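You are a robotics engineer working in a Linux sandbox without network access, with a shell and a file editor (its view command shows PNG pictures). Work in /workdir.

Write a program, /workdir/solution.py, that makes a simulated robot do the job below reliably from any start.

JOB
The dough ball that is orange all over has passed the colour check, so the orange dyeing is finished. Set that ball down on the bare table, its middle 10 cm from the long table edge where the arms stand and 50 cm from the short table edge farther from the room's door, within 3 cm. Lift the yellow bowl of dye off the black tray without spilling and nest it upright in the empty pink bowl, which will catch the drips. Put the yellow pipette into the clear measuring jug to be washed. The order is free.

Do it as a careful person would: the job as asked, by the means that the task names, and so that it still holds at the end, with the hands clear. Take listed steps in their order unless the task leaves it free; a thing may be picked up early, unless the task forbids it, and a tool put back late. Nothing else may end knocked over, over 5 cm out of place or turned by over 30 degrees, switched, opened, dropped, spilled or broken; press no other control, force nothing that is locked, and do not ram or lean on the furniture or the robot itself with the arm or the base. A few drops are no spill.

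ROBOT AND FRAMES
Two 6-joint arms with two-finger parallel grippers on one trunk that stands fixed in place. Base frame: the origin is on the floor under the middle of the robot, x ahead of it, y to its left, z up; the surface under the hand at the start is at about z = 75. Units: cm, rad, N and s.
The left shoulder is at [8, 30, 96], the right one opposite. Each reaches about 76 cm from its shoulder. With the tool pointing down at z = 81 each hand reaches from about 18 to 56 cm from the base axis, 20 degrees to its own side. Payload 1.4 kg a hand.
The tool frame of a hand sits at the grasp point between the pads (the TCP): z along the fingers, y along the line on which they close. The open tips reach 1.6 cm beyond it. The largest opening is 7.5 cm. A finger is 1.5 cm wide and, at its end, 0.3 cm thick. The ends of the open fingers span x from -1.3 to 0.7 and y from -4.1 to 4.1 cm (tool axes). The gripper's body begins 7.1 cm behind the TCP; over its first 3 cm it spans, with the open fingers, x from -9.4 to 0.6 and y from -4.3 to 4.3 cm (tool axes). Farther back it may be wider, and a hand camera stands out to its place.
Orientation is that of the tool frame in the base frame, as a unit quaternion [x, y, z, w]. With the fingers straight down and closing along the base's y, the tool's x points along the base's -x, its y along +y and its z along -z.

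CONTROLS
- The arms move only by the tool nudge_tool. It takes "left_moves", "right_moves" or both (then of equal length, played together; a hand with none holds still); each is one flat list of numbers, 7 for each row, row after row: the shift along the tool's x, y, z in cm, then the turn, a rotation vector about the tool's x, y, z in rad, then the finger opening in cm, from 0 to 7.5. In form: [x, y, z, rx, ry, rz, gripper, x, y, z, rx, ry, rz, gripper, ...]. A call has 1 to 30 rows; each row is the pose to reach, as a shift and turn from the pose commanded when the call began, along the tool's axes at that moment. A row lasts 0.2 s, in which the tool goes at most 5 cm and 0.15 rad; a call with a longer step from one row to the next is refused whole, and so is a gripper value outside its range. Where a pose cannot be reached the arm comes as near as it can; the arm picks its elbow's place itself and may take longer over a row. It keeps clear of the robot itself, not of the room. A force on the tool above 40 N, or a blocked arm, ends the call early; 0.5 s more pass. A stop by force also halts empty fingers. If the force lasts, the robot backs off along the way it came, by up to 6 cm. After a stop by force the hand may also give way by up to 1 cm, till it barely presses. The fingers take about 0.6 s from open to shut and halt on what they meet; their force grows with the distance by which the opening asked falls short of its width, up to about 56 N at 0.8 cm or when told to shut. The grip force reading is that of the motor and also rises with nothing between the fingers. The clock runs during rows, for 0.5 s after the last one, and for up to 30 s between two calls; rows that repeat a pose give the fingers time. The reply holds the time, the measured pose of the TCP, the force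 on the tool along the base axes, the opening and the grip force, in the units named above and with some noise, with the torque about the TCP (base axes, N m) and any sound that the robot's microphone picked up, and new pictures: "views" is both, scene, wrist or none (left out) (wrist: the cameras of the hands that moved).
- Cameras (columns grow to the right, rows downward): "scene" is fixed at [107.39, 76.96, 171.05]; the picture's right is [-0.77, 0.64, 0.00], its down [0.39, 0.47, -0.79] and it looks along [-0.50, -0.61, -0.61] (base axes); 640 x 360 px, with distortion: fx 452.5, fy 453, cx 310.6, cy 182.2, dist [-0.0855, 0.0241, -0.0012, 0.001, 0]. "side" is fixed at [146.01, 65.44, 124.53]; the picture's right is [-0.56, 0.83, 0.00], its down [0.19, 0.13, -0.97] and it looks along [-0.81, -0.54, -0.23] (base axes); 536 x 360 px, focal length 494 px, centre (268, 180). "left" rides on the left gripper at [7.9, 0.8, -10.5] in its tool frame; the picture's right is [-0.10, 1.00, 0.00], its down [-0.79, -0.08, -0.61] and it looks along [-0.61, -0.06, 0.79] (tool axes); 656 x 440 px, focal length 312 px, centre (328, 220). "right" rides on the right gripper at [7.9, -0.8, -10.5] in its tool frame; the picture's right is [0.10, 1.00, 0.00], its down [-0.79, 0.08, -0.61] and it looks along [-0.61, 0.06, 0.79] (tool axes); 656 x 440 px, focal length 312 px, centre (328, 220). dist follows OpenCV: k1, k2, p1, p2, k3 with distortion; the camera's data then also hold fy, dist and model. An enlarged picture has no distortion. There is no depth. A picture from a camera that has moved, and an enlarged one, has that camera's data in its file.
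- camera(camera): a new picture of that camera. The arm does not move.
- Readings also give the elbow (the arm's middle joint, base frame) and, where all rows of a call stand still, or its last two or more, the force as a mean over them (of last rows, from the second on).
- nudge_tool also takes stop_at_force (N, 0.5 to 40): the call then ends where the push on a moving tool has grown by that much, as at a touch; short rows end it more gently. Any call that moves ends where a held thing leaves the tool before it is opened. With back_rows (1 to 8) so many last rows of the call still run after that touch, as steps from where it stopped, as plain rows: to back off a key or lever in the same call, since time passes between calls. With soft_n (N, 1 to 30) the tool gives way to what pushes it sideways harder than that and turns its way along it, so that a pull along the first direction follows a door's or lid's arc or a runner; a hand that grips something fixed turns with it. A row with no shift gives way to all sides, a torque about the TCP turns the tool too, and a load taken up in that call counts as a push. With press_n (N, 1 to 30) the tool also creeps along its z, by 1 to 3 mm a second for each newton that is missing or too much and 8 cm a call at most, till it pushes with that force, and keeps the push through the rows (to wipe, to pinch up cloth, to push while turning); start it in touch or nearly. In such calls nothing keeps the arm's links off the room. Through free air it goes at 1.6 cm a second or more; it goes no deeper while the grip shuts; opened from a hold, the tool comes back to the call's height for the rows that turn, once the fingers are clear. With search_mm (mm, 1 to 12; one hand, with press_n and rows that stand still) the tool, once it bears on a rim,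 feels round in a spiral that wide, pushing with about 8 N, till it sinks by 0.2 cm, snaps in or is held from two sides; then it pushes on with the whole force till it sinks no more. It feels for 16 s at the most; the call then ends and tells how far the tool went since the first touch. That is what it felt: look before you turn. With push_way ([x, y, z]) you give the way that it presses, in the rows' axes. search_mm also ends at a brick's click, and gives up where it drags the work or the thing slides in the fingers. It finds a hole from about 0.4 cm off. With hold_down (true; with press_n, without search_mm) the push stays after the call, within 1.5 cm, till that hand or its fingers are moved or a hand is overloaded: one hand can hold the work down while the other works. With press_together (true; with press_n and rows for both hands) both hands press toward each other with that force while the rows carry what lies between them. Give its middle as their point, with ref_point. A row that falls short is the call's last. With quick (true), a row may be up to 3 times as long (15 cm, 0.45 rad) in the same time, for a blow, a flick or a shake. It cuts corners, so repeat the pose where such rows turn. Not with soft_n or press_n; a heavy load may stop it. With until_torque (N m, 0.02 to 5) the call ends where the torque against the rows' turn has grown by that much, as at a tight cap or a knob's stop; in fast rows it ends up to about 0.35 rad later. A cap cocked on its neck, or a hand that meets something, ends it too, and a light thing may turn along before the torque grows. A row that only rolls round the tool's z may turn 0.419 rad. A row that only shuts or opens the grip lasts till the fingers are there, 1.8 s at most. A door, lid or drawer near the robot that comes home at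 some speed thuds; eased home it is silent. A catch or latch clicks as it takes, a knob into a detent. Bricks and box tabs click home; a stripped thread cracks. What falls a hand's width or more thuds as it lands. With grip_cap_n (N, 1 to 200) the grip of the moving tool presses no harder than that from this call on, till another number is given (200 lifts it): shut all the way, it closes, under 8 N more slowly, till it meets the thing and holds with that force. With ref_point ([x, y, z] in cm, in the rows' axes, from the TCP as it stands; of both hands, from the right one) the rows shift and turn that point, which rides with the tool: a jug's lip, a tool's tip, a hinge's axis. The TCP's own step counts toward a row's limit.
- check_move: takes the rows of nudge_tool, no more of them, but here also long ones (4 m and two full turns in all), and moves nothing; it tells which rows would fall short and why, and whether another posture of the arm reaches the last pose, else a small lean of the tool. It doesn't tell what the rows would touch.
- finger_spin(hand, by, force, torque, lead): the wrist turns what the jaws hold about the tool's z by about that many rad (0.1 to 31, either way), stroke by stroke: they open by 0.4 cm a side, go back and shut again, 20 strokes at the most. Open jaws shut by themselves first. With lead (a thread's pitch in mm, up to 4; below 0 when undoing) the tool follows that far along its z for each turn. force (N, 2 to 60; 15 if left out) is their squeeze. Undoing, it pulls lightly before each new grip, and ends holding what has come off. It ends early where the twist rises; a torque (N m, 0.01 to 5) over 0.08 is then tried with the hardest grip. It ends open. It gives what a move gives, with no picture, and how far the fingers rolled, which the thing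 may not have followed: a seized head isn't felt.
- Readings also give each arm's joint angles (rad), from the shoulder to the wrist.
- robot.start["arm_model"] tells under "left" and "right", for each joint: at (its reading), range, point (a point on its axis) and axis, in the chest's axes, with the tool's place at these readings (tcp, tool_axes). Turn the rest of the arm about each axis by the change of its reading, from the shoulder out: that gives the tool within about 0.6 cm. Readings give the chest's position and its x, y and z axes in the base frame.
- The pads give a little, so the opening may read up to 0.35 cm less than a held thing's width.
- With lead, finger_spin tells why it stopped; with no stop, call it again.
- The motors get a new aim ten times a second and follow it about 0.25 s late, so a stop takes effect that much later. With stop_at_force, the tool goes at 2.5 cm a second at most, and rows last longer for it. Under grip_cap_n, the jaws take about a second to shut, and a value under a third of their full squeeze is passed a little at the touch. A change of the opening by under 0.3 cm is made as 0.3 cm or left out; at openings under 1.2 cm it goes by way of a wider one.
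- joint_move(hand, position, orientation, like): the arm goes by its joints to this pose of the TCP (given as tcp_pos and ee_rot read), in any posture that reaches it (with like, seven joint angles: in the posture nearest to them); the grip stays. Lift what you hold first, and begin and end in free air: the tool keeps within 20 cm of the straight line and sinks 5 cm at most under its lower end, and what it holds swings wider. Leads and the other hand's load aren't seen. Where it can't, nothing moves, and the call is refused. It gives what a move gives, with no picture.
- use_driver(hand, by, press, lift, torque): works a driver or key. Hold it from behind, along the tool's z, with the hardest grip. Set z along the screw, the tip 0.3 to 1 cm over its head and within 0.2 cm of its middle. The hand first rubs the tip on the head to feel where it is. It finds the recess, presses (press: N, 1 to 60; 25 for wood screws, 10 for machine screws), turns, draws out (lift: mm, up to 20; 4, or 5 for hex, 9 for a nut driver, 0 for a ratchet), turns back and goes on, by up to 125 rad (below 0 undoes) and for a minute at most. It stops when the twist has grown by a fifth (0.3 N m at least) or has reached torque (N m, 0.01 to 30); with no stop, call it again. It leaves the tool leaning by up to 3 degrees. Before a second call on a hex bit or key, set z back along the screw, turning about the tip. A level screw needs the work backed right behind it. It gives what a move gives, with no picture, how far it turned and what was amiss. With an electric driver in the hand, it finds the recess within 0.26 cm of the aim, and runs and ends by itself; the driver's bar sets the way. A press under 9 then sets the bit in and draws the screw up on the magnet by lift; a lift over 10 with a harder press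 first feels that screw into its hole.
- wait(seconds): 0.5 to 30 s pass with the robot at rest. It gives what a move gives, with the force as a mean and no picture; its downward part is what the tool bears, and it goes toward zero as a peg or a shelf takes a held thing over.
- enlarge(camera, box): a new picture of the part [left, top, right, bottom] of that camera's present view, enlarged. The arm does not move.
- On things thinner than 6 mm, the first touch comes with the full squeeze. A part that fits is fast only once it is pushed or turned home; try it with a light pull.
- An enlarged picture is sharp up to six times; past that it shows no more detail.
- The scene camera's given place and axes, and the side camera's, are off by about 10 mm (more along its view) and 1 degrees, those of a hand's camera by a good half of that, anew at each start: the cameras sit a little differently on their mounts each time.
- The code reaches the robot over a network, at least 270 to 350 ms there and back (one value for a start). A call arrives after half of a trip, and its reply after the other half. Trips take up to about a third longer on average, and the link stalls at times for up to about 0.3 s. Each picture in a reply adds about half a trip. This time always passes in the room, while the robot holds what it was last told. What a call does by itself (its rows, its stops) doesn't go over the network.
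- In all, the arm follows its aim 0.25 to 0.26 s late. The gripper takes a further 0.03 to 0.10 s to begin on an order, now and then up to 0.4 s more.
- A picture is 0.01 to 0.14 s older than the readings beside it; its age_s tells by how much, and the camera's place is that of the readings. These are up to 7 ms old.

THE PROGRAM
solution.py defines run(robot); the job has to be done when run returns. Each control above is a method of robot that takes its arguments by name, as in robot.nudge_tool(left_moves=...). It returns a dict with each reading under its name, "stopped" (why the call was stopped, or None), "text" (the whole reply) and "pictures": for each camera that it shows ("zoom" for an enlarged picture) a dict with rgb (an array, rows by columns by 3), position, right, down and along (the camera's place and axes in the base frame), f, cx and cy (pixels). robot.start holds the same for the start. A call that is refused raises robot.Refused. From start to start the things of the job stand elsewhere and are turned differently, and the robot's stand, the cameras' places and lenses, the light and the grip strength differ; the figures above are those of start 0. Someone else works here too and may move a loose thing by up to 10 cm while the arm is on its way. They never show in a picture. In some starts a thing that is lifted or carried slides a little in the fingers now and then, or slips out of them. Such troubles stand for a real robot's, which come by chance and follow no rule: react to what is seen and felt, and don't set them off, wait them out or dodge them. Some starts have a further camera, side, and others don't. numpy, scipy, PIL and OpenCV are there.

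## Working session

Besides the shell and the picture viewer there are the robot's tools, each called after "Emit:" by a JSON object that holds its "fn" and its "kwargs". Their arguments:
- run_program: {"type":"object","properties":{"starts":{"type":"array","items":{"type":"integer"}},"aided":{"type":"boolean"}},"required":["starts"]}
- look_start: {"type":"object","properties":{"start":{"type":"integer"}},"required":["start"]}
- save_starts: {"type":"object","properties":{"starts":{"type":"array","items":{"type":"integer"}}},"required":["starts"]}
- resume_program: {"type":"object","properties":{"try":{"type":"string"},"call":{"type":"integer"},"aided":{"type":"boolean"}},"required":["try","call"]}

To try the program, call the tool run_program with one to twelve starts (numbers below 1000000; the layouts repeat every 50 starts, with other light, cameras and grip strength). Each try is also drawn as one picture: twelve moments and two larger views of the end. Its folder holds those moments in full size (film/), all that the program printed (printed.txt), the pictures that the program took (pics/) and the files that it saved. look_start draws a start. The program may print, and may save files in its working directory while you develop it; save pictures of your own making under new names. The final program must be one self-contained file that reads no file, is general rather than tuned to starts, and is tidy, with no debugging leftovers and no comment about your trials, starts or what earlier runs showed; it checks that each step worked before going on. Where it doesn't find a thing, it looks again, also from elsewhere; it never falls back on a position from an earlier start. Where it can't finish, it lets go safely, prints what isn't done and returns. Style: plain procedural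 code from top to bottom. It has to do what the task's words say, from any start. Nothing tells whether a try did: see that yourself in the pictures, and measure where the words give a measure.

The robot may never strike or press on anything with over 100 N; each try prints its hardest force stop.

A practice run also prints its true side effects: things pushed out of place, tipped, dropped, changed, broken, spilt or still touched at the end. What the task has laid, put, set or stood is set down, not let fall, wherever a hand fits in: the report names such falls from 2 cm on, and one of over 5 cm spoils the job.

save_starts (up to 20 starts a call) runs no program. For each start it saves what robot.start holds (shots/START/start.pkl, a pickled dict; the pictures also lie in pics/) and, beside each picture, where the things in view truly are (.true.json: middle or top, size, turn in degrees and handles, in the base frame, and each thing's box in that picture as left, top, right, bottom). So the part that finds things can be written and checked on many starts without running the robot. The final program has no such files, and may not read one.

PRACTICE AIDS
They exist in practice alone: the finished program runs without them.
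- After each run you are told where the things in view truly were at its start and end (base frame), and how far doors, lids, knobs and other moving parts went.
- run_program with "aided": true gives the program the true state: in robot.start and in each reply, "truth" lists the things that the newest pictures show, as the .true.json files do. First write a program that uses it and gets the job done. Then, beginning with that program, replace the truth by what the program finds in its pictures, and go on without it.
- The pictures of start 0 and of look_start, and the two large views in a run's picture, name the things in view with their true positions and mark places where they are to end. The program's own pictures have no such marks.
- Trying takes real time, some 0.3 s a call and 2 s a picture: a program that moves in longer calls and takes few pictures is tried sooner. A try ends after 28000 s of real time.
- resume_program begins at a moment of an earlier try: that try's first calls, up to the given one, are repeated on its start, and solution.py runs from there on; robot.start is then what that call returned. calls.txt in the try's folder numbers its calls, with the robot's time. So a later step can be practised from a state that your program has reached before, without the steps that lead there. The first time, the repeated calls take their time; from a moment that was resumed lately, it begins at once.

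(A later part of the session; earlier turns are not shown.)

Emit:
{"fn": "resume_program", "kwargs": {"try": "038_start85", "call": 185, "aided": true}}

```text
start 85: the program ran to its end; ended at 534 s after 6 calls; force stops 0; side effects: pink bowl was pushed out of place; picture: runs/039_start85/film.png
truly, at the start (base frame, cm): all-orange dough ball middle [63.0, 15.0, 77.7], turned 90.0 degrees; craft table middle [102.0, 15.0, 37.5], turned 90.0 degrees; plastic bowl middle [66.0, 4.0, 78.0], turned 90.0 degrees; plastic bowl middle [47.3, 23.0, 77.7], turned -92.0 degrees; yellow pipette middle [43.9, -5.3, 75.5], turned 114.0 degrees; measuring jug middle [65.5, -25.0, 82.2], turned 0.0 degrees; scrap of dried leaf middle [50.8, 13.2, 75.2], turned 90.0 degrees; dark dried chickpea middle [51.3, 4.8, 75.3], turned 90.0 degrees; dark dried chickpea middle [59.4, -9.1, 75.4], turned 90.0 degrees; dark dried chickpea middle [50.1, 2.9, 75.4], turned 90.0 degrees; yellow pipette bulb middle [41.4, -0.5, 75.7], slid to -0.0 (shut 0.0, open 0.6); lid middle [47.5, 62.0, 86.1], turned 98.0 degrees; dye bottle middle [47.5, 62.0, 80.8], turned 98.0 degrees; steel mixing bowl middle [57.0, -59.0, 80.2], turned 90.0 degrees; orange-dotted dough ball middle [70.5, 17.0, 77.4], turned 90.0 degrees; split dough ball middle [77.1, 23.1, 77.4], turned 90.0 degrees
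truly, at the end (base frame, cm): all-orange dough ball middle [50.7, -26.8, 77.4], turned 74.0 degrees; craft table middle [102.0, 15.0, 37.5], turned 90.0 degrees; plastic bowl middle [49.7, 19.0, 79.3], turned 34.0 degrees; plastic bowl middle [49.7, 19.0, 77.7], turned 14.0 degrees; yellow pipette middle [43.9, -5.3, 75.5], turned 114.0 degrees; measuring jug middle [65.5, -25.0, 82.2], turned 0.0 degrees; scrap of dried leaf middle [50.8, 13.2, 75.2], turned 90.0 degrees; dark dried chickpea middle [51.3, 4.8, 75.3], turned 90.0 degrees; dark dried chickpea middle [50.1, 2.9, 75.4], turned 90.0 degrees; orange-dotted dough ball middle [70.5, 17.0, 77.4], turned 90.0 degrees; split dough ball middle [77.1, 23.1, 77.4], turned 90.0 degrees; orange-flecked dough ball middle [72.5, 8.2, 77.4], turned 90.0 degrees; blue-patched dough ball middle [77.2, 9.9, 77.5], turned 90.0 degrees; dark dried chickpea middle [59.4, -9.1, 75.4], turned 90.0 degrees; dye bottle middle [47.5, 62.0, 80.8], turned 98.0 degrees; lid middle [47.5, 62.0, 86.1], turned 98.0 degrees
truly, parts that move: yellow pipette bulb slides from 0 (shut) to 6 (open) mm: -0 at the start, -0 to -0 on the way, -0 at the end
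523.9 [46.28, 25.15, 82.65] [0.199, 0.391, 0.0, 2.058, 0.19, 1.89, 0.496] [-2.8, 1.2, 2.9] [0.08, 0.17, -0.03] 0.45 8.1 [([48.1, 21.2, 80.8], 15), ([48.3, 21.1, 77.8], 0)] ["left joints allow a turn about the tool's z of: [2.618, -1.571]"]
525.7 [47.73, 24.6, 83.41] [0.199, 0.393, 0.0, 2.039, 0.154, 1.878, 0.508] [3.2, -1.9, 1.0] [-0.02, 0.1, 0.05] 0.67 0.1 [([49.9, 20.3, 80.1], 10), ([49.9, 20.3, 77.9], 3)] ["left joints allow a turn about the tool's z of: [2.618, -1.571]"]
527.5 [47.64, 24.47, 83.31] [0.201, 0.391, 0.0, 2.047, 0.145, 1.873, 0.511] [-0.7, -0.6, 2.2] [-0.21, -0.09, 0.02] 0.57 2.8 [([50.0, 20.1, 80.0], 7), ([50.0, 20.1, 77.8], 2)] []
529.2 [47.03, 24.71, 82.72] [0.202, 0.401, 0.0, 2.047, 0.166, 1.881, 0.51] [-1.3, 0.2, 1.4] [-0.11, -0.05, 0.0] 2.97 0.1 [([49.7, 19.0, 79.3], 0), ([49.7, 19.0, 77.7], 0)] ["left joints allow a turn about the tool's z of: [2.618, -1.571]"]
531.0 [47.02, 24.72, 82.7] [0.202, 0.401, 0.0, 2.047, 0.166, 1.881, 0.51] [-0.3, -0.1, 1.2] [-0.08, -0.1, 0.03] 2.97 0.0 [([49.7, 19.0, 79.3], 0), ([49.7, 19.0, 77.7], 0)] []
532.5 [47.01, 24.72, 82.7] [0.202, 0.401, 0.0, 2.049, 0.166, 1.881, 0.51] [-0.5, 0.6, 1.6] [-0.09, -0.07, 0.01] 2.97 0.1 [([49.7, 19.0, 79.3], 0), ([49.7, 19.0, 77.7], 0)] ["left joints allow a turn about the tool's z of: [2.618, -1.571]"]
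533.9 [47.0, 24.72, 82.69] [0.202, 0.401, 0.0, 2.049, 0.166, 1.881, 0.51] [-1.9, 0.6, 2.2] [-0.12, -0.02, 0.01] 2.97 0.2 [([49.7, 19.0, 79.3], 0), ([49.7, 19.0, 77.7], 0)] ["left joints allow a turn about the tool's z of: [2.618, -1.571]"]
```

```bash
cd /workdir && cat src/30b.py
```

```text
# ---------------------------------------------------------------- finding things

DIRECTIONS = level(np.arange(0, 360, 2.0))[:, :2]


def new_thing(middle, heading=0.0, up=UP, **more):
    """A thing's place: the middle of the ball or the pipette, the foot's middle of a vessel."""
    return SimpleNamespace(middle=middle, heading=heading, up=up, **more)


def ring(middle, radius, height):
    return middle + radius * level(np.arange(0, 360, 35 / radius)) + height * UP


def outline_of(name, thing):
    """Points on a thing's surface."""
    if name == "ball":
        return np.vstack([ring(thing.middle, BALL_RADIUS * np.cos(a), 0.95 * BALL_RADIUS * np.sin(a))
                          for a in np.linspace(-1.4, 1.4, 11)])
    if name == "pipette":
        return thing.middle + np.linspace(-0.5, 0.5, 25)[:, None] * PIPETTE_LENGTH * level(thing.heading)
    if name == "jug":
        wall = [ring(thing.middle, JUG_FOOT + s * (JUG_RIM - JUG_FOOT), s * JUG_HEIGHT) for s in np.linspace(0, 1, 16)]
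        return np.vstack(wall + [ring(thing.middle, JUG_RIM + 1.2, JUG_HEIGHT - 0.3)])
    rim = BOWL_RIM if name == "yellow" else PINK_RIM
    return thing.middle + np.vstack([ring(0.0, share * rim, height) for height, share in BOWL_PROFILE]) @ righting(thing.up)


def colour_mask(view, name):
    """Where the view shows the colours of the ball or of a bowl, but not their dim reflections."""
    hue, saturation, value = np.moveaxis(view.hsv, -1, 0)
    chroma = saturation * value
    if name == "ball":
        return coloured(view, (20, 46), (0.55, 1.1), 0.0) & (chroma > 0.13) & ((hue - 22) / 10 + (saturation - 0.62) / 0.25 > 0.9)
    if name == "yellow":
        wall = coloured(view, (37, 65), (0.42, 1.1), 0.0) & (chroma > 0.13)
        wall &= chroma > 0.33 * np.percentile(np.append(chroma[wall], 0.0), 90)
        dye, overlit = coloured(view, (-5, 20), (0.8, 1.1), 0.25), coloured(view, (50, 68), (0.25, 1.1), 0.95)
        return wall | dye | overlit
    return coloured(view, (-50, 7), (0.14, 0.7), 0.25)


def border_of(blob, hidden):
    """The blob's outer edge, where neither the picture's frame nor something nearer cuts it off."""
    edge = np.vstack(cv2.findContours(blob.astype(np.uint8), cv2.RETR_EXTERNAL, cv2.CHAIN_APPROX_NONE)[0])[:, 0]
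    edge = edge[shrunk(np.pad(~hidden[1:-1, 1:-1], 1), 3)[edge[:, 1], edge[:, 0]]]
    return edge[::len(edge) // 150 + 1].astype(float)


def cleaned(mask, hidden):
    return shrunk(grown(grown(shrunk(mask, 1), 1), 2), 2) & ~hidden


def fit_round(view, name, mask, hidden, guess, spread):
    """Fit the ball's or a bowl's silhouette to the mask near a guess; spread is (sideways, up, tilt)."""
    pixels_per_cm = view.f / np.linalg.norm(guess - view.position)
    shape = outline_of(name, new_thing(np.zeros(3)))
    expected = filled(view, project(view, guess + shape))
    parts = [part for part in blobs(mask, 40) if np.sum(expected & part) > 0.3 * min(part.sum(), expected.sum())]
    parts = [part for part in parts if part.sum() > 0.1 * parts[0].sum()]
    border = border_of(np.any(parts, axis=0), hidden) if parts else []
    if len(border) < 25:
        return None
    scale = np.array([spread[0], spread[0], spread[1], np.radians(spread[2]), np.radians(spread[2]), 0.0,
                      0.05 if name == "ball" else 0.01])

    def outline(x):
        return guess + (x * scale)[:3] + Rotation.from_rotvec((x * scale)[3:6]).apply(shape * (1 + (x * scale)[6]))

    def beyond(x):
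        return border @ DIRECTIONS.T - (project(view, outline(x)) @ DIRECTIONS.T).max(axis=0)

    def misses(x, slack):
        miss = beyond(x).max(axis=1) / (slack * pixels_per_cm)
        return np.concatenate([x, np.where(miss > 0, 8, -5) * np.sqrt(np.log1p(miss ** 2) / len(miss))])

    x = np.zeros(7)
    for slack in (0.6, 0.25, 0.12):
        x = least_squares(misses, x + 0.01, args=(slack,), max_nfev=15).x
    close = np.abs(beyond(x).max(axis=1)) < max(2.0, 0.2 * pixels_per_cm)
    silhouette = filled(view, project(view, outline(x)))
    cover = len(set(beyond(x)[close].argmax(axis=1) // 10)) / 18
    fill = np.sum(mask & silhouette) / (np.sum(silhouette & ~hidden) + 1)
    if name == "ball" and np.mean(mask[grown(silhouette, 0.8 * pixels_per_cm) & ~silhouette]) > 0.3:
        return None
    return new_thing(guess + (x * scale)[:3], up=Rotation.from_rotvec((x * scale)[3:6]).apply(UP),
                     cover=cover, fill=fill, score=cover * fill)


def find_round(view, name, hidden, height):
    """The ball or bowl, at about this height, whose silhouette its colours fill best."""
    mask, rise = cleaned(colour_mask(view, name), hidden), 0.0 if name == "ball" else BOWL_HEIGHT / 2
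    guesses = [on_plane(view, np.mean(np.nonzero(blob), axis=1)[::-1], height + rise) - rise * UP
               for blob in blobs(mask, 150)[:4]]
    found = [fit_round(view, name, mask, hidden, guess, (8.0, 0.25, 0.5)) for guess in guesses
             if apart(guess, view.position) < 2.0 * (view.position[2] - TABLE_Z)]
    return best_of(thing for thing in found if thing and thing.cover > 0.4 and thing.fill > 0.55)


def best_of(candidates):
    return max(filter(None, candidates), key=lambda candidate: candidate.score, default=None)


def find_pipette(view, hidden, last=None):
    """The lying pipette: its outline is slid over each thin yellow streak, both ways round."""
    hue, saturation, value = np.moveaxis(view.hsv, -1, 0)
    yellow = np.clip((hue - 33) / 5, -1, 1)
    yellow[(hue > 66) | (saturation < 0.35) | (value < 0.15)] = -1
    yellow[hidden] = 0
    s, across = combinations(np.linspace(-0.49, 0.49, 50) * PIPETTE_LENGTH, np.arange(-1.2, 1.3, 0.15))
    radius = np.interp(s, [-7.4, -3.0, 3.0, 3.9, 7.0, 7.4], [0.12, 0.32, 0.36, 0.62, 0.62, 0.3])
    body, beside = abs(across) <= radius, abs(across) > 1.1
    s, across, body = s[body | beside], across[body | beside], body[body | beside]

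    def best_near(middle, heading, shifts, slides, turns):
        shift, slide, swing = combinations(shifts, slides, turns)
        ahead, aside = level(heading + swing), level(heading + swing + 90)
        middles = middle + shift[:, None] * ahead + slide[:, None] * aside
        points = middles[:, None] + s[:, None] * ahead[:, None] + across[:, None] * aside[:, None]
        seen = np.nan_to_num(sample(view, yellow, points + 0.025 * s[:, None] * UP))
        score = (seen[:, body].sum(axis=1) - 3 * seen[:, ~body].clip(0, 1).sum(axis=1)) / body.sum()
        if last:
            score -= 0.01 * apart(middles, last.middle).clip(0, 2) + 0.02 * (abs(wrapped(heading + swing - last.heading)) > 90)
        i = np.argmax(score)
        return new_thing(middles[i], wrapped(heading + swing[i]), score=score[i], shown=np.mean(seen[i, body] != 0))

    found = []
    for blob in blobs(grown(shrunk(yellow > 0, 1), 3), 200)[:6]:
        points = on_plane(view, np.argwhere(blob & (yellow > 0))[:, ::-1], RESTING_HEIGHT["pipette"])
        middle = points.mean(axis=0)
        if apart(middle, view.position) > 2.0 * (view.position[2] - TABLE_Z):
            continue
        heading = bearing(np.linalg.svd(points - middle, full_matrices=False)[2][0])
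        for way in (heading, heading + 180):
            fit = best_near(middle, way, np.arange(-7, 7.1, 0.5), [-0.2, 0, 0.2], [-3, 0, 3])
            found.append(best_near(fit.middle, fit.heading, np.arange(-1, 1.1, 0.2), np.arange(-0.3, 0.31, 0.06), np.arange(-3, 3.1, 0.6)))
    return best_of(fit for fit in found if fit.score > 0.25 and fit.score > 0.5 * fit.shown)


def jug_scores(view, middles):
    """How well the milky outline of a jug at each of these places stands out against the wood."""
    milky = coloured(view, (0, 361), (-1, 0.36), 0.25).astype(np.float32)
    wood = coloured(view, (8, 34), (0.46, 0.85), 0.12).astype(np.float32)
    flare, above = (JUG_RIM - JUG_FOOT) / JUG_HEIGHT, view.position[2] - TABLE_Z
    half = np.degrees(np.arccos(np.clip((JUG_FOOT + flare * above) / apart(middles, view.position), 0, 1)))
    round_foot = np.concatenate([-np.ones(12), np.linspace(-1, 1, 20), np.ones(12)])
    height = np.concatenate([np.linspace(10, 0.5, 12), np.zeros(20), np.linspace(0.5, 10, 12)])
    outward = level(bearing(view.position - middles)[:, None] + half[:, None] * round_foot)
    wall = middles[:, None] + (JUG_FOOT + flare * height)[:, None] * outward + height[:, None] * UP

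    def seen(image, margin):
        return np.nan_to_num(sample(view, cv2.GaussianBlur(image * ~view.hidden, (0, 0), 1.5), wall + margin * outward))

    score = seen(milky, -0.4) * seen(wood, 0.4) - 0.5 * seen(wood, -0.8) - seen(wood, -2.5)
    return score.mean(axis=1) * (half > 30)


def find_jug(views):
    middles = plan_grid(0.6, 0.0).reshape(-1, 3)
    middles = middles[np.min([apart(middles, view.position) for view in views], axis=0) < 58]
    for _ in range(2):
        scores = np.array([jug_scores(view, middles) for view in views])
        i = np.argmax(scores.sum(axis=0))
        jug = new_thing(middles[i], score=scores[:, i].max())
        middles = middles[i] + 0.1 * np.transpose(combinations(np.arange(-6, 7), np.arange(-6, 7), [0]))
    return jug if jug.score > 0.3 else None


def in_jug(view, jug):
    """Whether a long yellow streak shows inside the jug's silhouette."""
    inside = filled(view, project(view, np.vstack([ring(jug.middle, JUG_FOOT, 0), ring(jug.middle, JUG_RIM, JUG_HEIGHT)])))
    streaks = blobs(grown(inside & ~view.hidden & shrunk(coloured(view, (30, 70), (0.2, 1.1), 0.15), 1), 4), 100)
    sides = [sorted(cv2.minAreaRect(np.argwhere(streak).astype(np.float32))[1]) for streak in streaks]
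    cm = np.linalg.norm(view.position - jug.middle - JUG_HEIGHT / 2 * UP) / view.f
    return any(length * cm > 4.0 and length > 2.5 * width for width, length in sides)


def in_pink(view, bowl):
    """Whether a pink wall shows below this bowl's rim, in place of its own."""
    pink = new_thing(at_height(bowl.middle, 0.0))
    rims = np.vstack([ring(pink.middle, PINK_RIM, BOWL_HEIGHT), ring(bowl.middle, BOWL_RIM, BOWL_HEIGHT)])
    wall = filled(view, project(view, outline_of("pink", pink))) & ~filled(view, project(view, rims)) & ~view.hidden
    return wall.sum() > 200 and colour_mask(view, "pink")[wall].mean() > 0.3 + colour_mask(view, "yellow")[wall].mean()


def track(view, name, hidden, guess, spread):
    """The ball or bowl close to where it is expected, even if much of it is hidden; or None."""
    thing = fit_round(view, name, cleaned(colour_mask(view, name), hidden), hidden, guess, spread)
    return thing if thing and thing.cover > 0.2 and thing.fill > 0.25 else None


def find(w, view, name):
    """A thing that stands or lies on the table or the tray, as this view shows it; or None."""
    hidden, last = view.hidden, w.things.get(name)
    if name == "jug":
        return find_jug([view])
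    if name != "yellow" and "yellow" in w.things:
        hidden = hidden | grown(filled(view, project(view, outline_of("yellow", w.things["yellow"]))), 6)
    if name == "pipette":
        if "jug" in w.things:
            hidden = hidden | filled(view, project(view, outline_of("jug", w.things["jug"])))
        thing = find_pipette(view, hidden, last)
    else:
        thing = best_of([find_round(view, name, hidden, RESTING_HEIGHT[name]),
                         last and track(view, name, hidden, last.middle, (0.5, 0.2, 0.5))])
    return thing if thing and min(apart(thing.middle, arm_base(hand)) for hand in SIDE) < 80 and abs(thing.middle[1]) < 62 else None


def inside_edge(w, points):
    return dot(points - w.table.corner, w.table.inward)


def find_clutter(w, views):
    """Points on everything else: the tray's rim, what no view sees past, and crumbs on the table."""
    step, dark, foreign, shade = 0.4, [], [], []
    for view in views:
        wood, value = wooden(view), view.hsv[..., 2]
        named = np.any([grown(filled(view, project(view, outline_of(name, thing))), 14 if name == "pipette" else 6)
                        for name, thing in w.things.items()], axis=0)
        black = value < 0.5 * np.percentile(value[wood], 70) if wood.any() else ~wood
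        dark.append(black & (view.hsv[..., 1] < 0.55))
        foreign.append(np.where(named | view.hidden, np.nan, grown(shrunk(~wood & ~black, 3), 4)))
        shade.append(np.where(named, np.nan, value / (cv2.morphologyEx(value, cv2.MORPH_CLOSE, disc(9)) + 1e-3)))

    def on_table(points):
        return (inside_edge(w, points) > 1.5) & (dot(points - w.table.corner, w.table.along) > 1.5)

    grid, share = mosaic(views, dark, step, TRAY_HEIGHT - 1.0)
    tray = np.zeros(share.shape, np.uint8)
    for blob in blobs(grown(shrunk(on_table(grid) & (share > 0.5), 1), 1), 500)[:1]:
        cv2.fillConvexPoly(tray, cv2.convexHull(cv2.findNonZero(blob.astype(np.uint8))), 1)
    top = np.interp(step * cv2.distanceTransform(tray, cv2.DIST_L2, 5), [0, step, 1.2, 2.2, TRAY_BORDER],
                    [0, TRAY_HEIGHT - 0.7, TRAY_HEIGHT, TRAY_HEIGHT, 0])
    for height in (1.8, 2.6, 3.4, 4.2):
        seen = np.array([sample(view, mask, at_height(grid, height)) for view, mask in zip(views, foreign)])
        solid = on_table(grid) & ~(seen < 0.5).any(axis=0) & ((seen > 0.5).sum(axis=0) > 1)
        top[solid] = np.maximum(top[solid], height)
    walls = [at_height(grid[(top > height) & ~shrunk(top > height, 1)], height) for height in (1.0, 2.0, 3.0, 4.0)]

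    fine, light = mosaic(views, shade, step / 2, 0.3)
    bare = on_table(fine) & ~grown(cv2.resize(tray, light.shape[::-1]) > 0, 8)
    crumbs = at_height(fine[grown(bare & (light < 0.74), 1)], 0.6)
    return np.vstack([at_height(grid[top > 0], top[top > 0]), crumbs, *walls])
```

```bash
cd /workdir; ls src tools exps; wc -l src/*; cat src/00_head.py src/20_move.py
```

```text
exps:
a.py
b.py
c.py
multi.py
rest.py
seat.py
vA.py
vB.py
vC.py

src:
00_head.py
10_kin.py
20_move.py
30_truth.py
30a.py
30b.py
40_plan.py
45_look.py
50_job.py
90_dev.py

tools:
ba.py
bowl.py
build.sh
build_aided.sh
dev.py
ends.py
exp.sh
exp1.py
fric.py
kin.py
lib.py
mont.py
moves.py
multi.sh
pic.py
plans.py
resume.py
rp.py
slide.py
sub.py
summ.py
t_bowlplan.py
t_cal.py
t_col.py
t_err.py
t_find.py
t_match.py
t_model.py
t_reg.py
t_round.py
truepose.py
   96 src/00_head.py
  111 src/10_kin.py
  173 src/20_move.py
   39 src/30_truth.py
  223 src/30a.py
  245 src/30b.py
  198 src/40_plan.py
  102 src/45_look.py
  325 src/50_job.py
   90 src/90_dev.py
 1602 total
"""Tidy up after the orange dyeing.

The pipette goes into the measuring jug, the all-orange ball onto its place on the
bare table, and the yellow bowl of dye into the pink bowl.

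Both hand cameras first survey the table and are calibrated on it. Each step then looks
for its thing, plans a grasp that keeps clear of everything seen, looks again on the
way down, and is repeated until a last look shows that it is done. Where one arm cannot
reach both a thing and its place, it lays the thing down within reach of the other.

Lengths are in cm and angles in degrees. A pose is a pair: the TCP and the tool's axes.
"""
from types import SimpleNamespace

import cv2
import numpy as np
from scipy.optimize import least_squares
from scipy.spatial import cKDTree
from scipy.spatial.distance import cdist
from scipy.spatial.transform import Rotation

UP = np.array([0.0, 0.0, 1.0])
FLAT = np.array([1.0, 1.0, 0.0])
TABLE_Z = 75.0

FROM_LONG_EDGE, FROM_SHORT_EDGE = 10.0, 50.0

BALL_RADIUS = 2.55
BOWL_RIM, PINK_RIM, BOWL_HEIGHT, BOWL_SLOPE = 5.88, 5.73, 5.5, 15.3
BOWL_PROFILE = [(0.0, 0.52), (0.3, 0.665), (0.9, 0.786), (2.05, 0.839), (3.2, 0.893), (4.35, 0.946), (5.5, 1.0)]
NESTED_RISE = 1.55
JUG_FOOT, JUG_RIM, JUG_HEIGHT = 5.0, 6.0, 14.5
PIPETTE_LENGTH = 14.8
TRAY_HEIGHT, TRAY_BORDER = 4.2, 4.0
RESTING_HEIGHT = {"yellow": 0.2, "pink": 0.0, "ball": 2.55, "pipette": 0.5, "jug": 0.0}


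# ---------------------------------------------------------------- geometry

def unit(v):
    return v / np.linalg.norm(v, axis=-1, keepdims=True)


def dot(a, b):
    return np.sum(a * b, axis=-1)


def apart(a, b):
    """The horizontal distance between points."""
    return np.linalg.norm((a - b) * FLAT, axis=-1)


def at_height(point, height):
    """The point moved to this height above the table."""
    return point * FLAT + np.multiply.outer(TABLE_Z + height, UP)


def level(angle):
    """The horizontal unit vector at this bearing."""
    a = np.radians(angle)
    return np.stack([np.cos(a), np.sin(a), np.zeros_like(a)], axis=-1)


def bearing(v):
    return np.degrees(np.arctan2(v[..., 1], v[..., 0]))


def wrapped(angle):
    return (angle + 180.0) % 360.0 - 180.0


def turn(axis, angle):
    """Rotation matrices about one axis by these angles."""
    angle = np.radians(np.asarray(angle, float))
    vectors = angle.reshape(-1, 1) * np.asarray(axis, float)
    return Rotation.from_rotvec(vectors).as_matrix().reshape(angle.shape + (3, 3))


def righting(up):
    """The rotation that stands a slightly tilted direction upright."""
    return Rotation.from_rotvec(np.cross(up, UP)).as_matrix()


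def tool_frame(heading, tilt, roll=0.0):
    """Fingers down, tilted toward the heading, and rolled about themselves."""
    return turn(UP, heading) @ turn([0, -1, 0], tilt) @ np.diag([-1.0, 1.0, -1.0]) @ turn(UP, roll)


def angle_between(frame_a, frame_b):
    return np.degrees(Rotation.from_matrix(frame_a.T @ frame_b).magnitude())


def combinations(*choices):
    return [grid.ravel().astype(float) for grid in np.meshgrid(*choices, indexing="ij")]


# ---------------------------------------------------------------- moving

FRICTION = np.array([0.22, 0.72, 0.5, 0.43, 0.35, 0.32])
BACKLASH = np.array([0.15, 0.0, 0.0, 0.0, 0.0, 0.0])
LEAST_BEND = 9.0
WIDE = 7.5


class Stopped(Exception):
    """A move has ended early: the hand met something, or lost what it held."""


def read_pose(reply, hand):
    return np.array(reply[hand + "_tcp_pos"]), Rotation.from_quat(reply[hand + "_ee_rot"]).as_matrix()


def new_arm(robot, hand):
    """An arm's state: its last reply and command, what it holds, its failed grasps and its calibration."""
    return SimpleNamespace(robot=robot, hand=hand, reply=robot.start, command=read_pose(robot.start, hand),
                           opening=WIDE, held=None, failed=[], sag=np.zeros(6), play=np.zeros(6), way=np.zeros(6),
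                           error=np.zeros(6), shift=np.zeros(3), mount=np.zeros(3), balance=np.ones(3))


def read_joints(arm):
    return joints_of(arm.hand, *read_pose(arm.reply, arm.hand))[0]


def true_pose(arm, joints):
    """Where the tool really is when the motors read these angles."""
    tcp, frame = pose_of(arm.hand, joints + arm.error)
    return tcp + arm.shift, frame


def tool_pose(arm):
    return true_pose(arm, read_joints(arm) + arm.play)


def finger_gap(arm):
    return arm.reply[arm.hand + "_finger_gap"]


def holds(arm):
    """Whether the fingers are still held apart by the thing that they have taken."""
    return finger_gap(arm) > 0.6 * arm.held.gap and "left the tool" not in (arm.reply["stopped"] or "")


def send(arm, commands, **options):
    """Play these commanded poses as rows."""
    for first in range(0, len(commands), 30):
        (origin, axes), before = arm.command, read_joints(arm)
        rows = [[*(axes.T @ (tcp - origin)), *Rotation.from_matrix(axes.T @ frame).as_rotvec(), arm.opening]
                for tcp, frame in commands[first:first + 30]]
        arm.reply = arm.robot.nudge_tool(**{arm.hand + "_moves": np.ravel(rows).tolist()}, **options)
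        arm.command = commands[first + len(rows) - 1]
        arm.play = np.clip(arm.play + before - read_joints(arm), -BACKLASH, BACKLASH)
        if arm.reply["stopped"] or "out of reach" in arm.reply["text"]:
            arm.command = read_pose(arm.reply, arm.hand)
        if arm.reply["stopped"] or arm.held and not holds(arm):
            raise Stopped(arm.reply["stopped"] or "the fingers are empty")


def set_fingers(arm, opening, rows=4, **options):
    arm.opening = opening
    send(arm, [arm.command] * rows, **options)


def relax(arm):
    """Stop pressing: command the pose that the tool has."""
    arm.sag, arm.way = np.zeros(6), np.zeros(6)
    send(arm, [read_pose(arm.reply, arm.hand)] * 2)


def path(arm, start, end, speed):
    """Poses a row apart on a straight line that starts and ends softly, turning as the wrist can."""
    first, last = (joints_of(arm.hand, *pose)[0] for pose in (start, end))
    swept = abs(last[0] - first[0]) + abs(np.sum(last[1:4] - first[1:4])) + np.abs(last[4:] - first[4:]).sum()
    count = int(1.5 * max(np.linalg.norm(end[0] - start[0]) / (0.2 * speed), swept / min(6.0, 0.7 * speed))) + 2
    time = np.arange(1, count + 1) / count
    return [(start[0] + s * (end[0] - start[0]), pose_of(arm.hand, first + s * (last - first))[1])
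            for s in time * time * (3 - 2 * time)]


def motor_angles(arm, tcp, frame, sag):
    """The angles to ask of the motors for this pose, if the tool sags by this shift and turn."""
    frame = Rotation.from_rotvec(sag[3:]).as_matrix() @ frame
    angles = joints_of(arm.hand, tcp + sag[:3] - arm.shift, frame)[0] - arm.error
    return angles + max(angles[2] + LEAST_BEND, 0.0) * np.array([0.0, 0.5, -1.0, 0.5, 0.0, 0.0])


def follow(arm, poses, touching=False):
    """Go through these poses, leading each joint by what friction holds it back, and learn the sag."""
    at = motor_angles(arm, *tool_pose(arm), arm.sag)
    lead, commands = joints_of(arm.hand, *arm.command)[0] - at, []
    for pose in poses:
        goal = motor_angles(arm, *pose, arm.sag)
        moving = np.abs(goal - at) > 0.1
        arm.way = np.where(moving, np.sign(goal - at), arm.way)
        at, lead = np.where(moving, goal, at), np.where(moving, arm.way * (FRICTION + BACKLASH), lead)
        commands.append(pose_of(arm.hand, at + lead))
    send(arm, commands + commands[-1:] * 2)
    if not touching:
        tcp, frame = tool_pose(arm)
        short = np.concatenate([poses[-1][0] - tcp, Rotation.from_matrix(poses[-1][1] @ frame.T).as_rotvec()])
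        most = np.repeat([2.0, 0.06], 3)
        arm.sag = np.clip(arm.sag + 0.6 * short, -most, most)


def within_reach(arm, tcp, frame):
    """The pose, drawn toward the arm's base as far as it takes to reach it."""
    nearer = tcp - np.arange(0, 30, 0.25)[:, None] * level(heading_to(arm.hand, tcp))
    return nearer[np.argmax(reach_margin(arm, nearer, frame[None].repeat(len(nearer), axis=0)) > 0)], frame


def move(arm, tcp, frame, speed=6.0, touching=False):
    follow(arm, path(arm, tool_pose(arm), within_reach(arm, tcp, frame), speed), touching)


def settle(arm, tcp, frame, speed=5.0):
    """Go straight to a pose, then nudge each joint by what it is still off."""
    if np.linalg.norm(tool_pose(arm)[0] - tcp) > 1.0:
        move(arm, tcp, frame, speed)
    for _ in range(3):
        if np.linalg.norm(tool_pose(arm)[0] - tcp) < 0.3:
            break
        off = motor_angles(arm, tcp, frame, np.zeros(6)) - motor_angles(arm, *tool_pose(arm), np.zeros(6))
        off = np.where(np.abs(off) > 0.1, off.clip(-1.5, 1.5), 0.0)
        before, arm.way = arm.way, np.where(off, np.sign(off), arm.way)
        command = joints_of(arm.hand, *arm.command)[0] + off + 0.7 * (arm.way - before) * (FRICTION + BACKLASH)
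        send(arm, path(arm, arm.command, pose_of(arm.hand, command), 3.0))


def rise(arm, height, speed=6.0):
    tcp, frame = tool_pose(arm)
    move(arm, tcp + height * UP, frame, speed)


def clearance(arm, poses, things):
    """The room that the hand, and what it holds, has at each of these poses."""
    tcp, frame = (np.array(part) for part in zip(*poses))
    free = room(arm, tcp, frame, max(arm.opening, finger_gap(arm)), things)
    if arm.held:
        points = placed(arm.held.outline, tcp, frame)
        free = np.min([free, gap_to(things, points), points[..., 2].min(axis=1) - TABLE_Z], axis=0)
    return free


def travel(arm, tcp, frame, things, speed=14.0):
    """Go to a pose: straight if the way is clear, else over the lowest height that is."""
    ends = [tool_pose(arm), within_reach(arm, tcp, frame)]
    tight = clearance(arm, ends, things)
    for z in np.arange(min(p[2] for p, _ in ends), TABLE_Z + 35, 1.0):
        stops = [within_reach(arm, p + max(z - p[2], 0) * UP, f) for p, f in ends]
        way = path(arm, *stops, 6.0)
        wanted = (tight + 0.3 * cdist([p for p, _ in way], [p for p, _ in ends])).min(axis=1).clip(max=2.0)
        if (clearance(arm, way, things) > wanted - 0.2).all():
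            break
    stops = ends[:1] + [stop for stop, (p, _) in zip(stops, ends) if z > p[2] + 0.1] + ends[1:]
    follow(arm, [pose for a, b in zip(stops, stops[1:]) for pose in path(arm, a, b, speed)])


def lookout(hand, heading, distance, height, tilt):
    return arm_base(hand) + distance * level(heading) + (TABLE_Z + height) * UP, tool_frame(heading, tilt)


def resting_pose(arm):
    return lookout(arm.hand, 20 * SIDE[arm.hand], 26, 24, 10)


def park(arm, things):
    if np.linalg.norm(tool_pose(arm)[0] - resting_pose(arm)[0]) > 3:
        travel(arm, *resting_pose(arm), things)
```

```bash
cd /workdir; cat src/50_job.py
```

```text
# ---------------------------------------------------------------- taking and setting down

GRIP_FORCE = {"ball": 4.5, "pipette": 10.0, "yellow": 200.0}
GRIP_WIDTH = {"ball": (4.0, 6.0), "pipette": (0.25, 1.6), "yellow": (0.15, 1.0)}
RELEASE_OPENING = {"ball": WIDE, "pipette": 2.4, "yellow": BOWL_OPENING}
EASING_SHUT = (2.6, 2.2, 1.8, 1.4, 1.0)
EASING_OPEN = (1.3, 2.0)
MOST_DIP, RISE_PER_DIP, SHIFT_PER_DIP = 14, 0.09, 0.068


def close_in(w, name, plan):
    """Come down on a thing, looking twice more; the grasp as last seen, or None if things have been moved."""
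    arm, tcp, frame = plan.arm, plan.tcp, plan.frame
    make_way(w, arm)
    for step, distance in enumerate([FAR_LOOK, NEAR_LOOK[name], FAR_LOOK]):
        arm.opening = plan.opening if step else WIDE
        travel(arm, tcp + distance * way_back(frame), frame, obstacles(w), 6.0 if step else 14.0)
        shows, thing = see(w, arm, name), w.things[name]
        turned = wrapped(thing.heading - plan.thing.heading)
        tcp, frame = thing.middle + turn(UP, turned) @ (plan.tcp - plan.thing.middle), turn(UP, turned) @ plan.frame
        if (not shows and distance == FAR_LOOK or apart(thing.middle, plan.thing.middle) > 2.5 or abs(turned) > 12
                or room(arm, tcp[None], frame[None], plan.opening, obstacles(w, name, "pink"))[0] < 0.1):
            break
        if shows and step:
            return tcp, frame
    arm.failed.append((plan.tcp, plan.frame))
    rise(arm, 5.0)
    return None


def grip(w, name, arm, tcp, frame):
    """Shut the fingers on a thing at this grasp, on the full bowl in small steps, and tell whether they have it."""
    for opening in EASING_SHUT if name == "yellow" else ():
        set_fingers(arm, opening, 1, grip_cap_n=4.0)
    set_fingers(arm, 0.0, 8, grip_cap_n=GRIP_FORCE[name])
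    if not GRIP_WIDTH[name][0] < finger_gap(arm) < GRIP_WIDTH[name][1]:
        arm.failed.append((tcp, frame))
        back_off(arm, name)
        return False
    arm.held = in_hand(name, w.things.pop(name), tcp, frame, gap=finger_gap(arm), taken_at=tool_pose(arm))
    return True


def in_hand(name, thing, tcp, frame, **more):
    """A held thing, in tool axes."""
    return SimpleNamespace(name=name, middle=(thing.middle - tcp) @ frame, axis=level(thing.heading) @ frame,
                           up=thing.up @ frame, outline=(outline_of(name, thing) - tcp) @ frame, **more)


def back_off(arm, name):
    """Open the fingers and draw them clear of a thing."""
    set_fingers(arm, RELEASE_OPENING[name], 5)
    tcp, frame = tool_pose(arm)
    move(arm, tcp + 3.0 * way_back(frame), frame, 3.0)
    rise(arm, 5.0)


def note_let_go(w, arm):
    """The hand no longer holds its thing, which should now lie right below it."""
    (tcp, frame), held, arm.held = tool_pose(arm), arm.held, None
    w.things[held.name] = new_thing(at_height(tcp + frame @ held.middle, RESTING_HEIGHT[held.name]),
                                    bearing(frame @ held.axis))


def set_down(w, arm, tcp, frame, speed=7.0):
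    """Carry the held thing to where it touches down with the tool at this pose, and let go of it."""
    name = arm.held.name
    travel(arm, tcp + 3.0 * UP, frame, obstacles(w), speed)
    settle(arm, tcp + 1.2 * UP, frame, 4.0)
    move(arm, tcp - 0.4 * UP, frame, 2.0, touching=True)
    relax(arm)
    note_let_go(w, arm)
    back_off(arm, name)


def free_hands(w):
    """Put back whatever is still held, and lift the hands clear."""
    for arm in w.arms:
        if arm.held and not holds(arm):
            w.bowl_dropped |= arm.held.name == "yellow"
            note_let_go(w, arm)
        if arm.held:
            make_way(w, arm)
            set_down(w, arm, *arm.held.taken_at, 5.0)
        elif tool_pose(arm)[0][2] < TABLE_Z + 18:
            arm.sag = np.zeros(6)
            set_fingers(arm, min(finger_gap(arm) + 2.0, WIDE))
            rise(arm, HOVER)


# ---------------------------------------------------------------- the pipette

def take_pipette(w, plan):
    grasp = close_in(w, "pipette", plan)
    if grasp is None:
        return False
    arm, (tcp, frame) = plan.arm, grasp
    settle(arm, tcp + 1.2 * UP, frame)
    move(arm, tcp - 0.6 * UP, frame, 2.0, touching=True)
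    relax(arm)
    if not grip(w, "pipette", arm, tcp, frame):
        return False
    rise(arm, 4.0)
    return True


def stand_in_jug(w, arm):
    """Lower the held pipette into the jug, once the other hand's camera has seen that the jug is still there."""
    end = arm.held.middle + PIPETTE_LENGTH / 2 * arm.held.axis
    for _ in range(3):
        make_way(w, arm)
        face(w, arm, w.things["jug"].middle, NEAR)
        if not see(w, arm, "jug") and not watch(w, arm, "jug"):
            break
        jug, way = w.things["jug"], plan_insertion(w, arm, end, arm.held.axis)
        if way is None:
            break
        travel(arm, *way.above, obstacles(w), 10.0)
        settle(arm, *way.above)
        if watch(w, arm, "jug") and apart(w.things["jug"].middle, jug.middle) > 1.5:
            continue
        w.things["jug"] = jug
        move(arm, *way.inside, 5.0, touching=True)
        arm.held = None
        set_fingers(arm, RELEASE_OPENING["pipette"], 5)
        move(arm, *way.above, 6.0)
        return
    free_hands(w)


def handle_pipette(w):
    """Stand the pipette in the jug, or first lay it where the arm nearer to the jug can take it the right way."""
    if not ("jug" in w.things or look_for(w, "jug")) or not look_for(w, "pipette"):
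        return w.things.pop("pipette", None) is not None
    washer = by_nearness(w, w.things["jug"].middle)[0]
    plan = plan_washing(w, washer)
    if plan:
        if take_pipette(w, plan):
            stand_in_jug(w, washer)
        return True
    plan = plan_relaying(w, washer)
    if plan and take_pipette(w, plan):
        frame = turn(UP, plan.turn) @ plan.frame
        set_down(w, plan.arm, plan.place - frame @ plan.arm.held.middle, frame, 9.0)
    return plan is not None


def pipette_done(w):
    """Whether the pipette shows in the jug from two sides, or from one and nowhere else."""
    if "pipette" in w.things or "jug" not in w.things:
        return False
    sides = []
    for arm in by_nearness(w, w.things["jug"].middle)[::-1]:
        make_way(w, arm)
        face(w, arm, w.things["jug"].middle, NEAR)
        view = look(arm)
        see(w, arm, "jug", view)
        sides.append(in_jug(view, w.things["jug"]))
    return all(sides) or any(sides) and not look_for(w, "pipette")


# ---------------------------------------------------------------- the ball

def handle_ball(w):
    """Set the ball down at its place, or first where the other arm can reach it."""
    plan = "ball" in w.things and plan_ball(w)
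    grasp = plan and close_in(w, "ball", plan)
    if grasp:
        arm, frame = plan.arm, turn(UP, plan.turn) @ plan.frame
        settle(arm, *grasp, 4.0)
        w.ball_set_down = False
        if grip(w, "ball", arm, *tool_pose(arm)):
            rise(arm, 3.0, 4.0)
            set_down(w, arm, plan.place - frame @ arm.held.middle, frame)
            w.ball_set_down = True
    return bool(plan)


def ball_done(w):
    return look_for(w, "ball") and w.ball_set_down and apart(w.things["ball"].middle, w.target) < 1.3


# ---------------------------------------------------------------- the bowl

def lift_bowl(arm):
    """Take up the full bowl's weight, which bends the arm down and in, and lift it straight up."""
    tcp, frame = tool_pose(arm)
    outward = level(heading_to(arm.hand, tcp))
    arm.sag += np.concatenate([0.7 * outward + 1.2 * UP, np.radians(2.2) * np.cross(outward, UP)])
    move(arm, tcp + 3.0 * UP, frame, 3.0)


def look_past_bowl(w, arm):
    """See how the held bowl hangs, and tell whether the pink bowl shows."""
    view, held = look(arm), arm.held
    bowl = track(view, "yellow", view.hidden, view.tcp + view.frame @ held.middle, (0.6, 0.8, 6.0))
    if bowl and bowl.cover > 0.4:
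        arm.held = in_hand("yellow", bowl, view.tcp, view.frame, gap=held.gap, taken_at=held.taken_at)
    return see(w, arm, "pink", view)


def over_pink(w, arm, frame, height):
    """The pose at which the held bowl's foot is this high over the middle of the pink bowl."""
    return at_height(w.things["pink"].middle, height) - frame @ arm.held.middle, frame


def let_bowl_in(w, arm, upright):
    """Dip the bowl's far side till it rests in the pink one, the fingers clear of that, and open them bit by bit."""
    inward = unit(upright[2, 1] * upright[:, 1] * FLAT)
    for dip in range(MOST_DIP + 1):
        tcp, frame = over_pink(w, arm, dipped(upright, dip), NESTED_RISE + RISE_PER_DIP * dip)
        tcp -= SHIFT_PER_DIP * dip * inward
        lack = TABLE_Z + BOWL_HEIGHT + 0.3 - (tcp + hand_outline(arm.hand, arm.held.gap)[:6] @ frame.T)[:, 2].min()
        if lack <= 0:
            break
    move(arm, tcp + max(lack, 0.0) * UP, frame, 2.0, touching=True)
    arm.held, arm.sag = None, np.zeros(6)
    w.things["yellow"] = new_thing(at_height(w.things["pink"].middle, NESTED_RISE))
    set_fingers(arm, 0.0, 4, grip_cap_n=4.0)
    for opening in EASING_OPEN:
        set_fingers(arm, opening, 2)
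    back_off(arm, "yellow")


def nest_bowl(w, arm):
    """Line the held bowl up over the pink one by sight, and lower it in."""
    for _ in range(5):
        frame = plan_nesting(w, arm)
        if frame is None:
            break
        travel(arm, *over_pink(w, arm, frame, BOWL_HEIGHT + 2.3), obstacles(w), 6.0)
        settle(arm, *over_pink(w, arm, frame, BOWL_HEIGHT + 2.3), 3.0)
        if not look_past_bowl(w, arm) and not watch(w, arm, "pink"):
            break
        frame = levelled(arm)
        if apart(tool_pose(arm)[0], over_pink(w, arm, frame, 0.0)[0]) > 0.7 or angle_between(tool_pose(arm)[1], frame) > 4:
            continue
        entered = over_pink(w, arm, frame, BOWL_HEIGHT - 1.2)
        move(arm, *entered, 3.0, touching=True)
        if tool_pose(arm)[0][2] > entered[0][2] + 0.8:
            rise(arm, 3.0, 3.0)
            continue
        let_bowl_in(w, arm, frame)
        return
    free_hands(w)


def handle_bowl(w):
    plan = look_for(w, "pink") and look_for(w, "yellow") and plan_bowl(w)
    grasp = plan and close_in(w, "yellow", plan)
    if grasp:
        arm, (tcp, frame) = plan.arm, grasp
        settle(arm, tcp, frame, 3.0)
        if grip(w, "yellow", arm, tcp, dipped(frame, np.degrees(np.arcsin(abs(frame[2, 1]))) - BOWL_SLOPE)):
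            lift_bowl(arm)
            nest_bowl(w, arm)
    return bool(plan)


def bowl_done(w):
    """Whether the yellow bowl stands upright at the pink one's place, raised on it, with pink showing below."""
    yellow, pink = w.things.get("yellow"), w.things.get("pink")
    if not (yellow and pink) or apart(yellow.middle, pink.middle) > BOWL_RIM:
        return False
    for arm in by_nearness(w, pink.middle):
        make_way(w, arm)
        face(w, arm, yellow.middle, NEAR)
        view = look(arm)
        upper = track(view, "yellow", view.hidden, at_height(yellow.middle, NESTED_RISE), (2.0, 0.5, 5.0))
        if upper and upper.up[2] > np.cos(np.radians(12)) and in_pink(view, upper):
            w.things.update(yellow=upper, pink=new_thing(at_height(upper.middle, 0.0)))
            return True
    return False


# ---------------------------------------------------------------- the job

STEPS = [("the pipette is not in the jug", handle_pipette, pipette_done),
         ("the orange ball is not at its place", handle_ball, ball_done),
         ("the yellow bowl is not nested in the pink one", handle_bowl, bowl_done)]
ATTEMPTS = 6


def guarded(w, action, after_stop):
    """What the action tells; if a move is cut short, get the hands free and tell after_stop."""
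    for retry in range(4):
        try:
            if not retry:
                return action(w)
            free_hands(w)
            break
        except (Stopped, w.robot.Refused) as reason:
            print("A move was cut short:", reason)
    return after_stop


def carry_out(w, handle, done):
    """Repeat a step until a look shows that it is done, or there is no way left to do it."""
    for _ in range(ATTEMPTS):
        if guarded(w, done, False):
            return True
        if not guarded(w, handle, True):
            break
    return guarded(w, done, False)


def park_both(w):
    for arm in w.arms:
        park(arm, obstacles(w))


def run(robot):
    w = SimpleNamespace(robot=robot, arms=[new_arm(robot, hand) for hand in SIDE], things={},
                        table=None, clutter=None, ball_set_down=False, bowl_dropped=False)
    guarded(w, survey, None)
    if w.clutter is None:
        print("Nothing is done: the table's edges were not found.")
        return
    for _, handle, done in STEPS:
        carry_out(w, handle, done)
    left_over = [words for words, handle, done in STEPS if not carry_out(w, handle, done)]
    guarded(w, park_both, None)
    print("Not done: " + "; ".join(left_over) + "." if left_over else "All three steps are done.")
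    if w.bowl_dropped:
        print("The yellow bowl slipped out of the fingers on the way, so dye may be spilled.")
```

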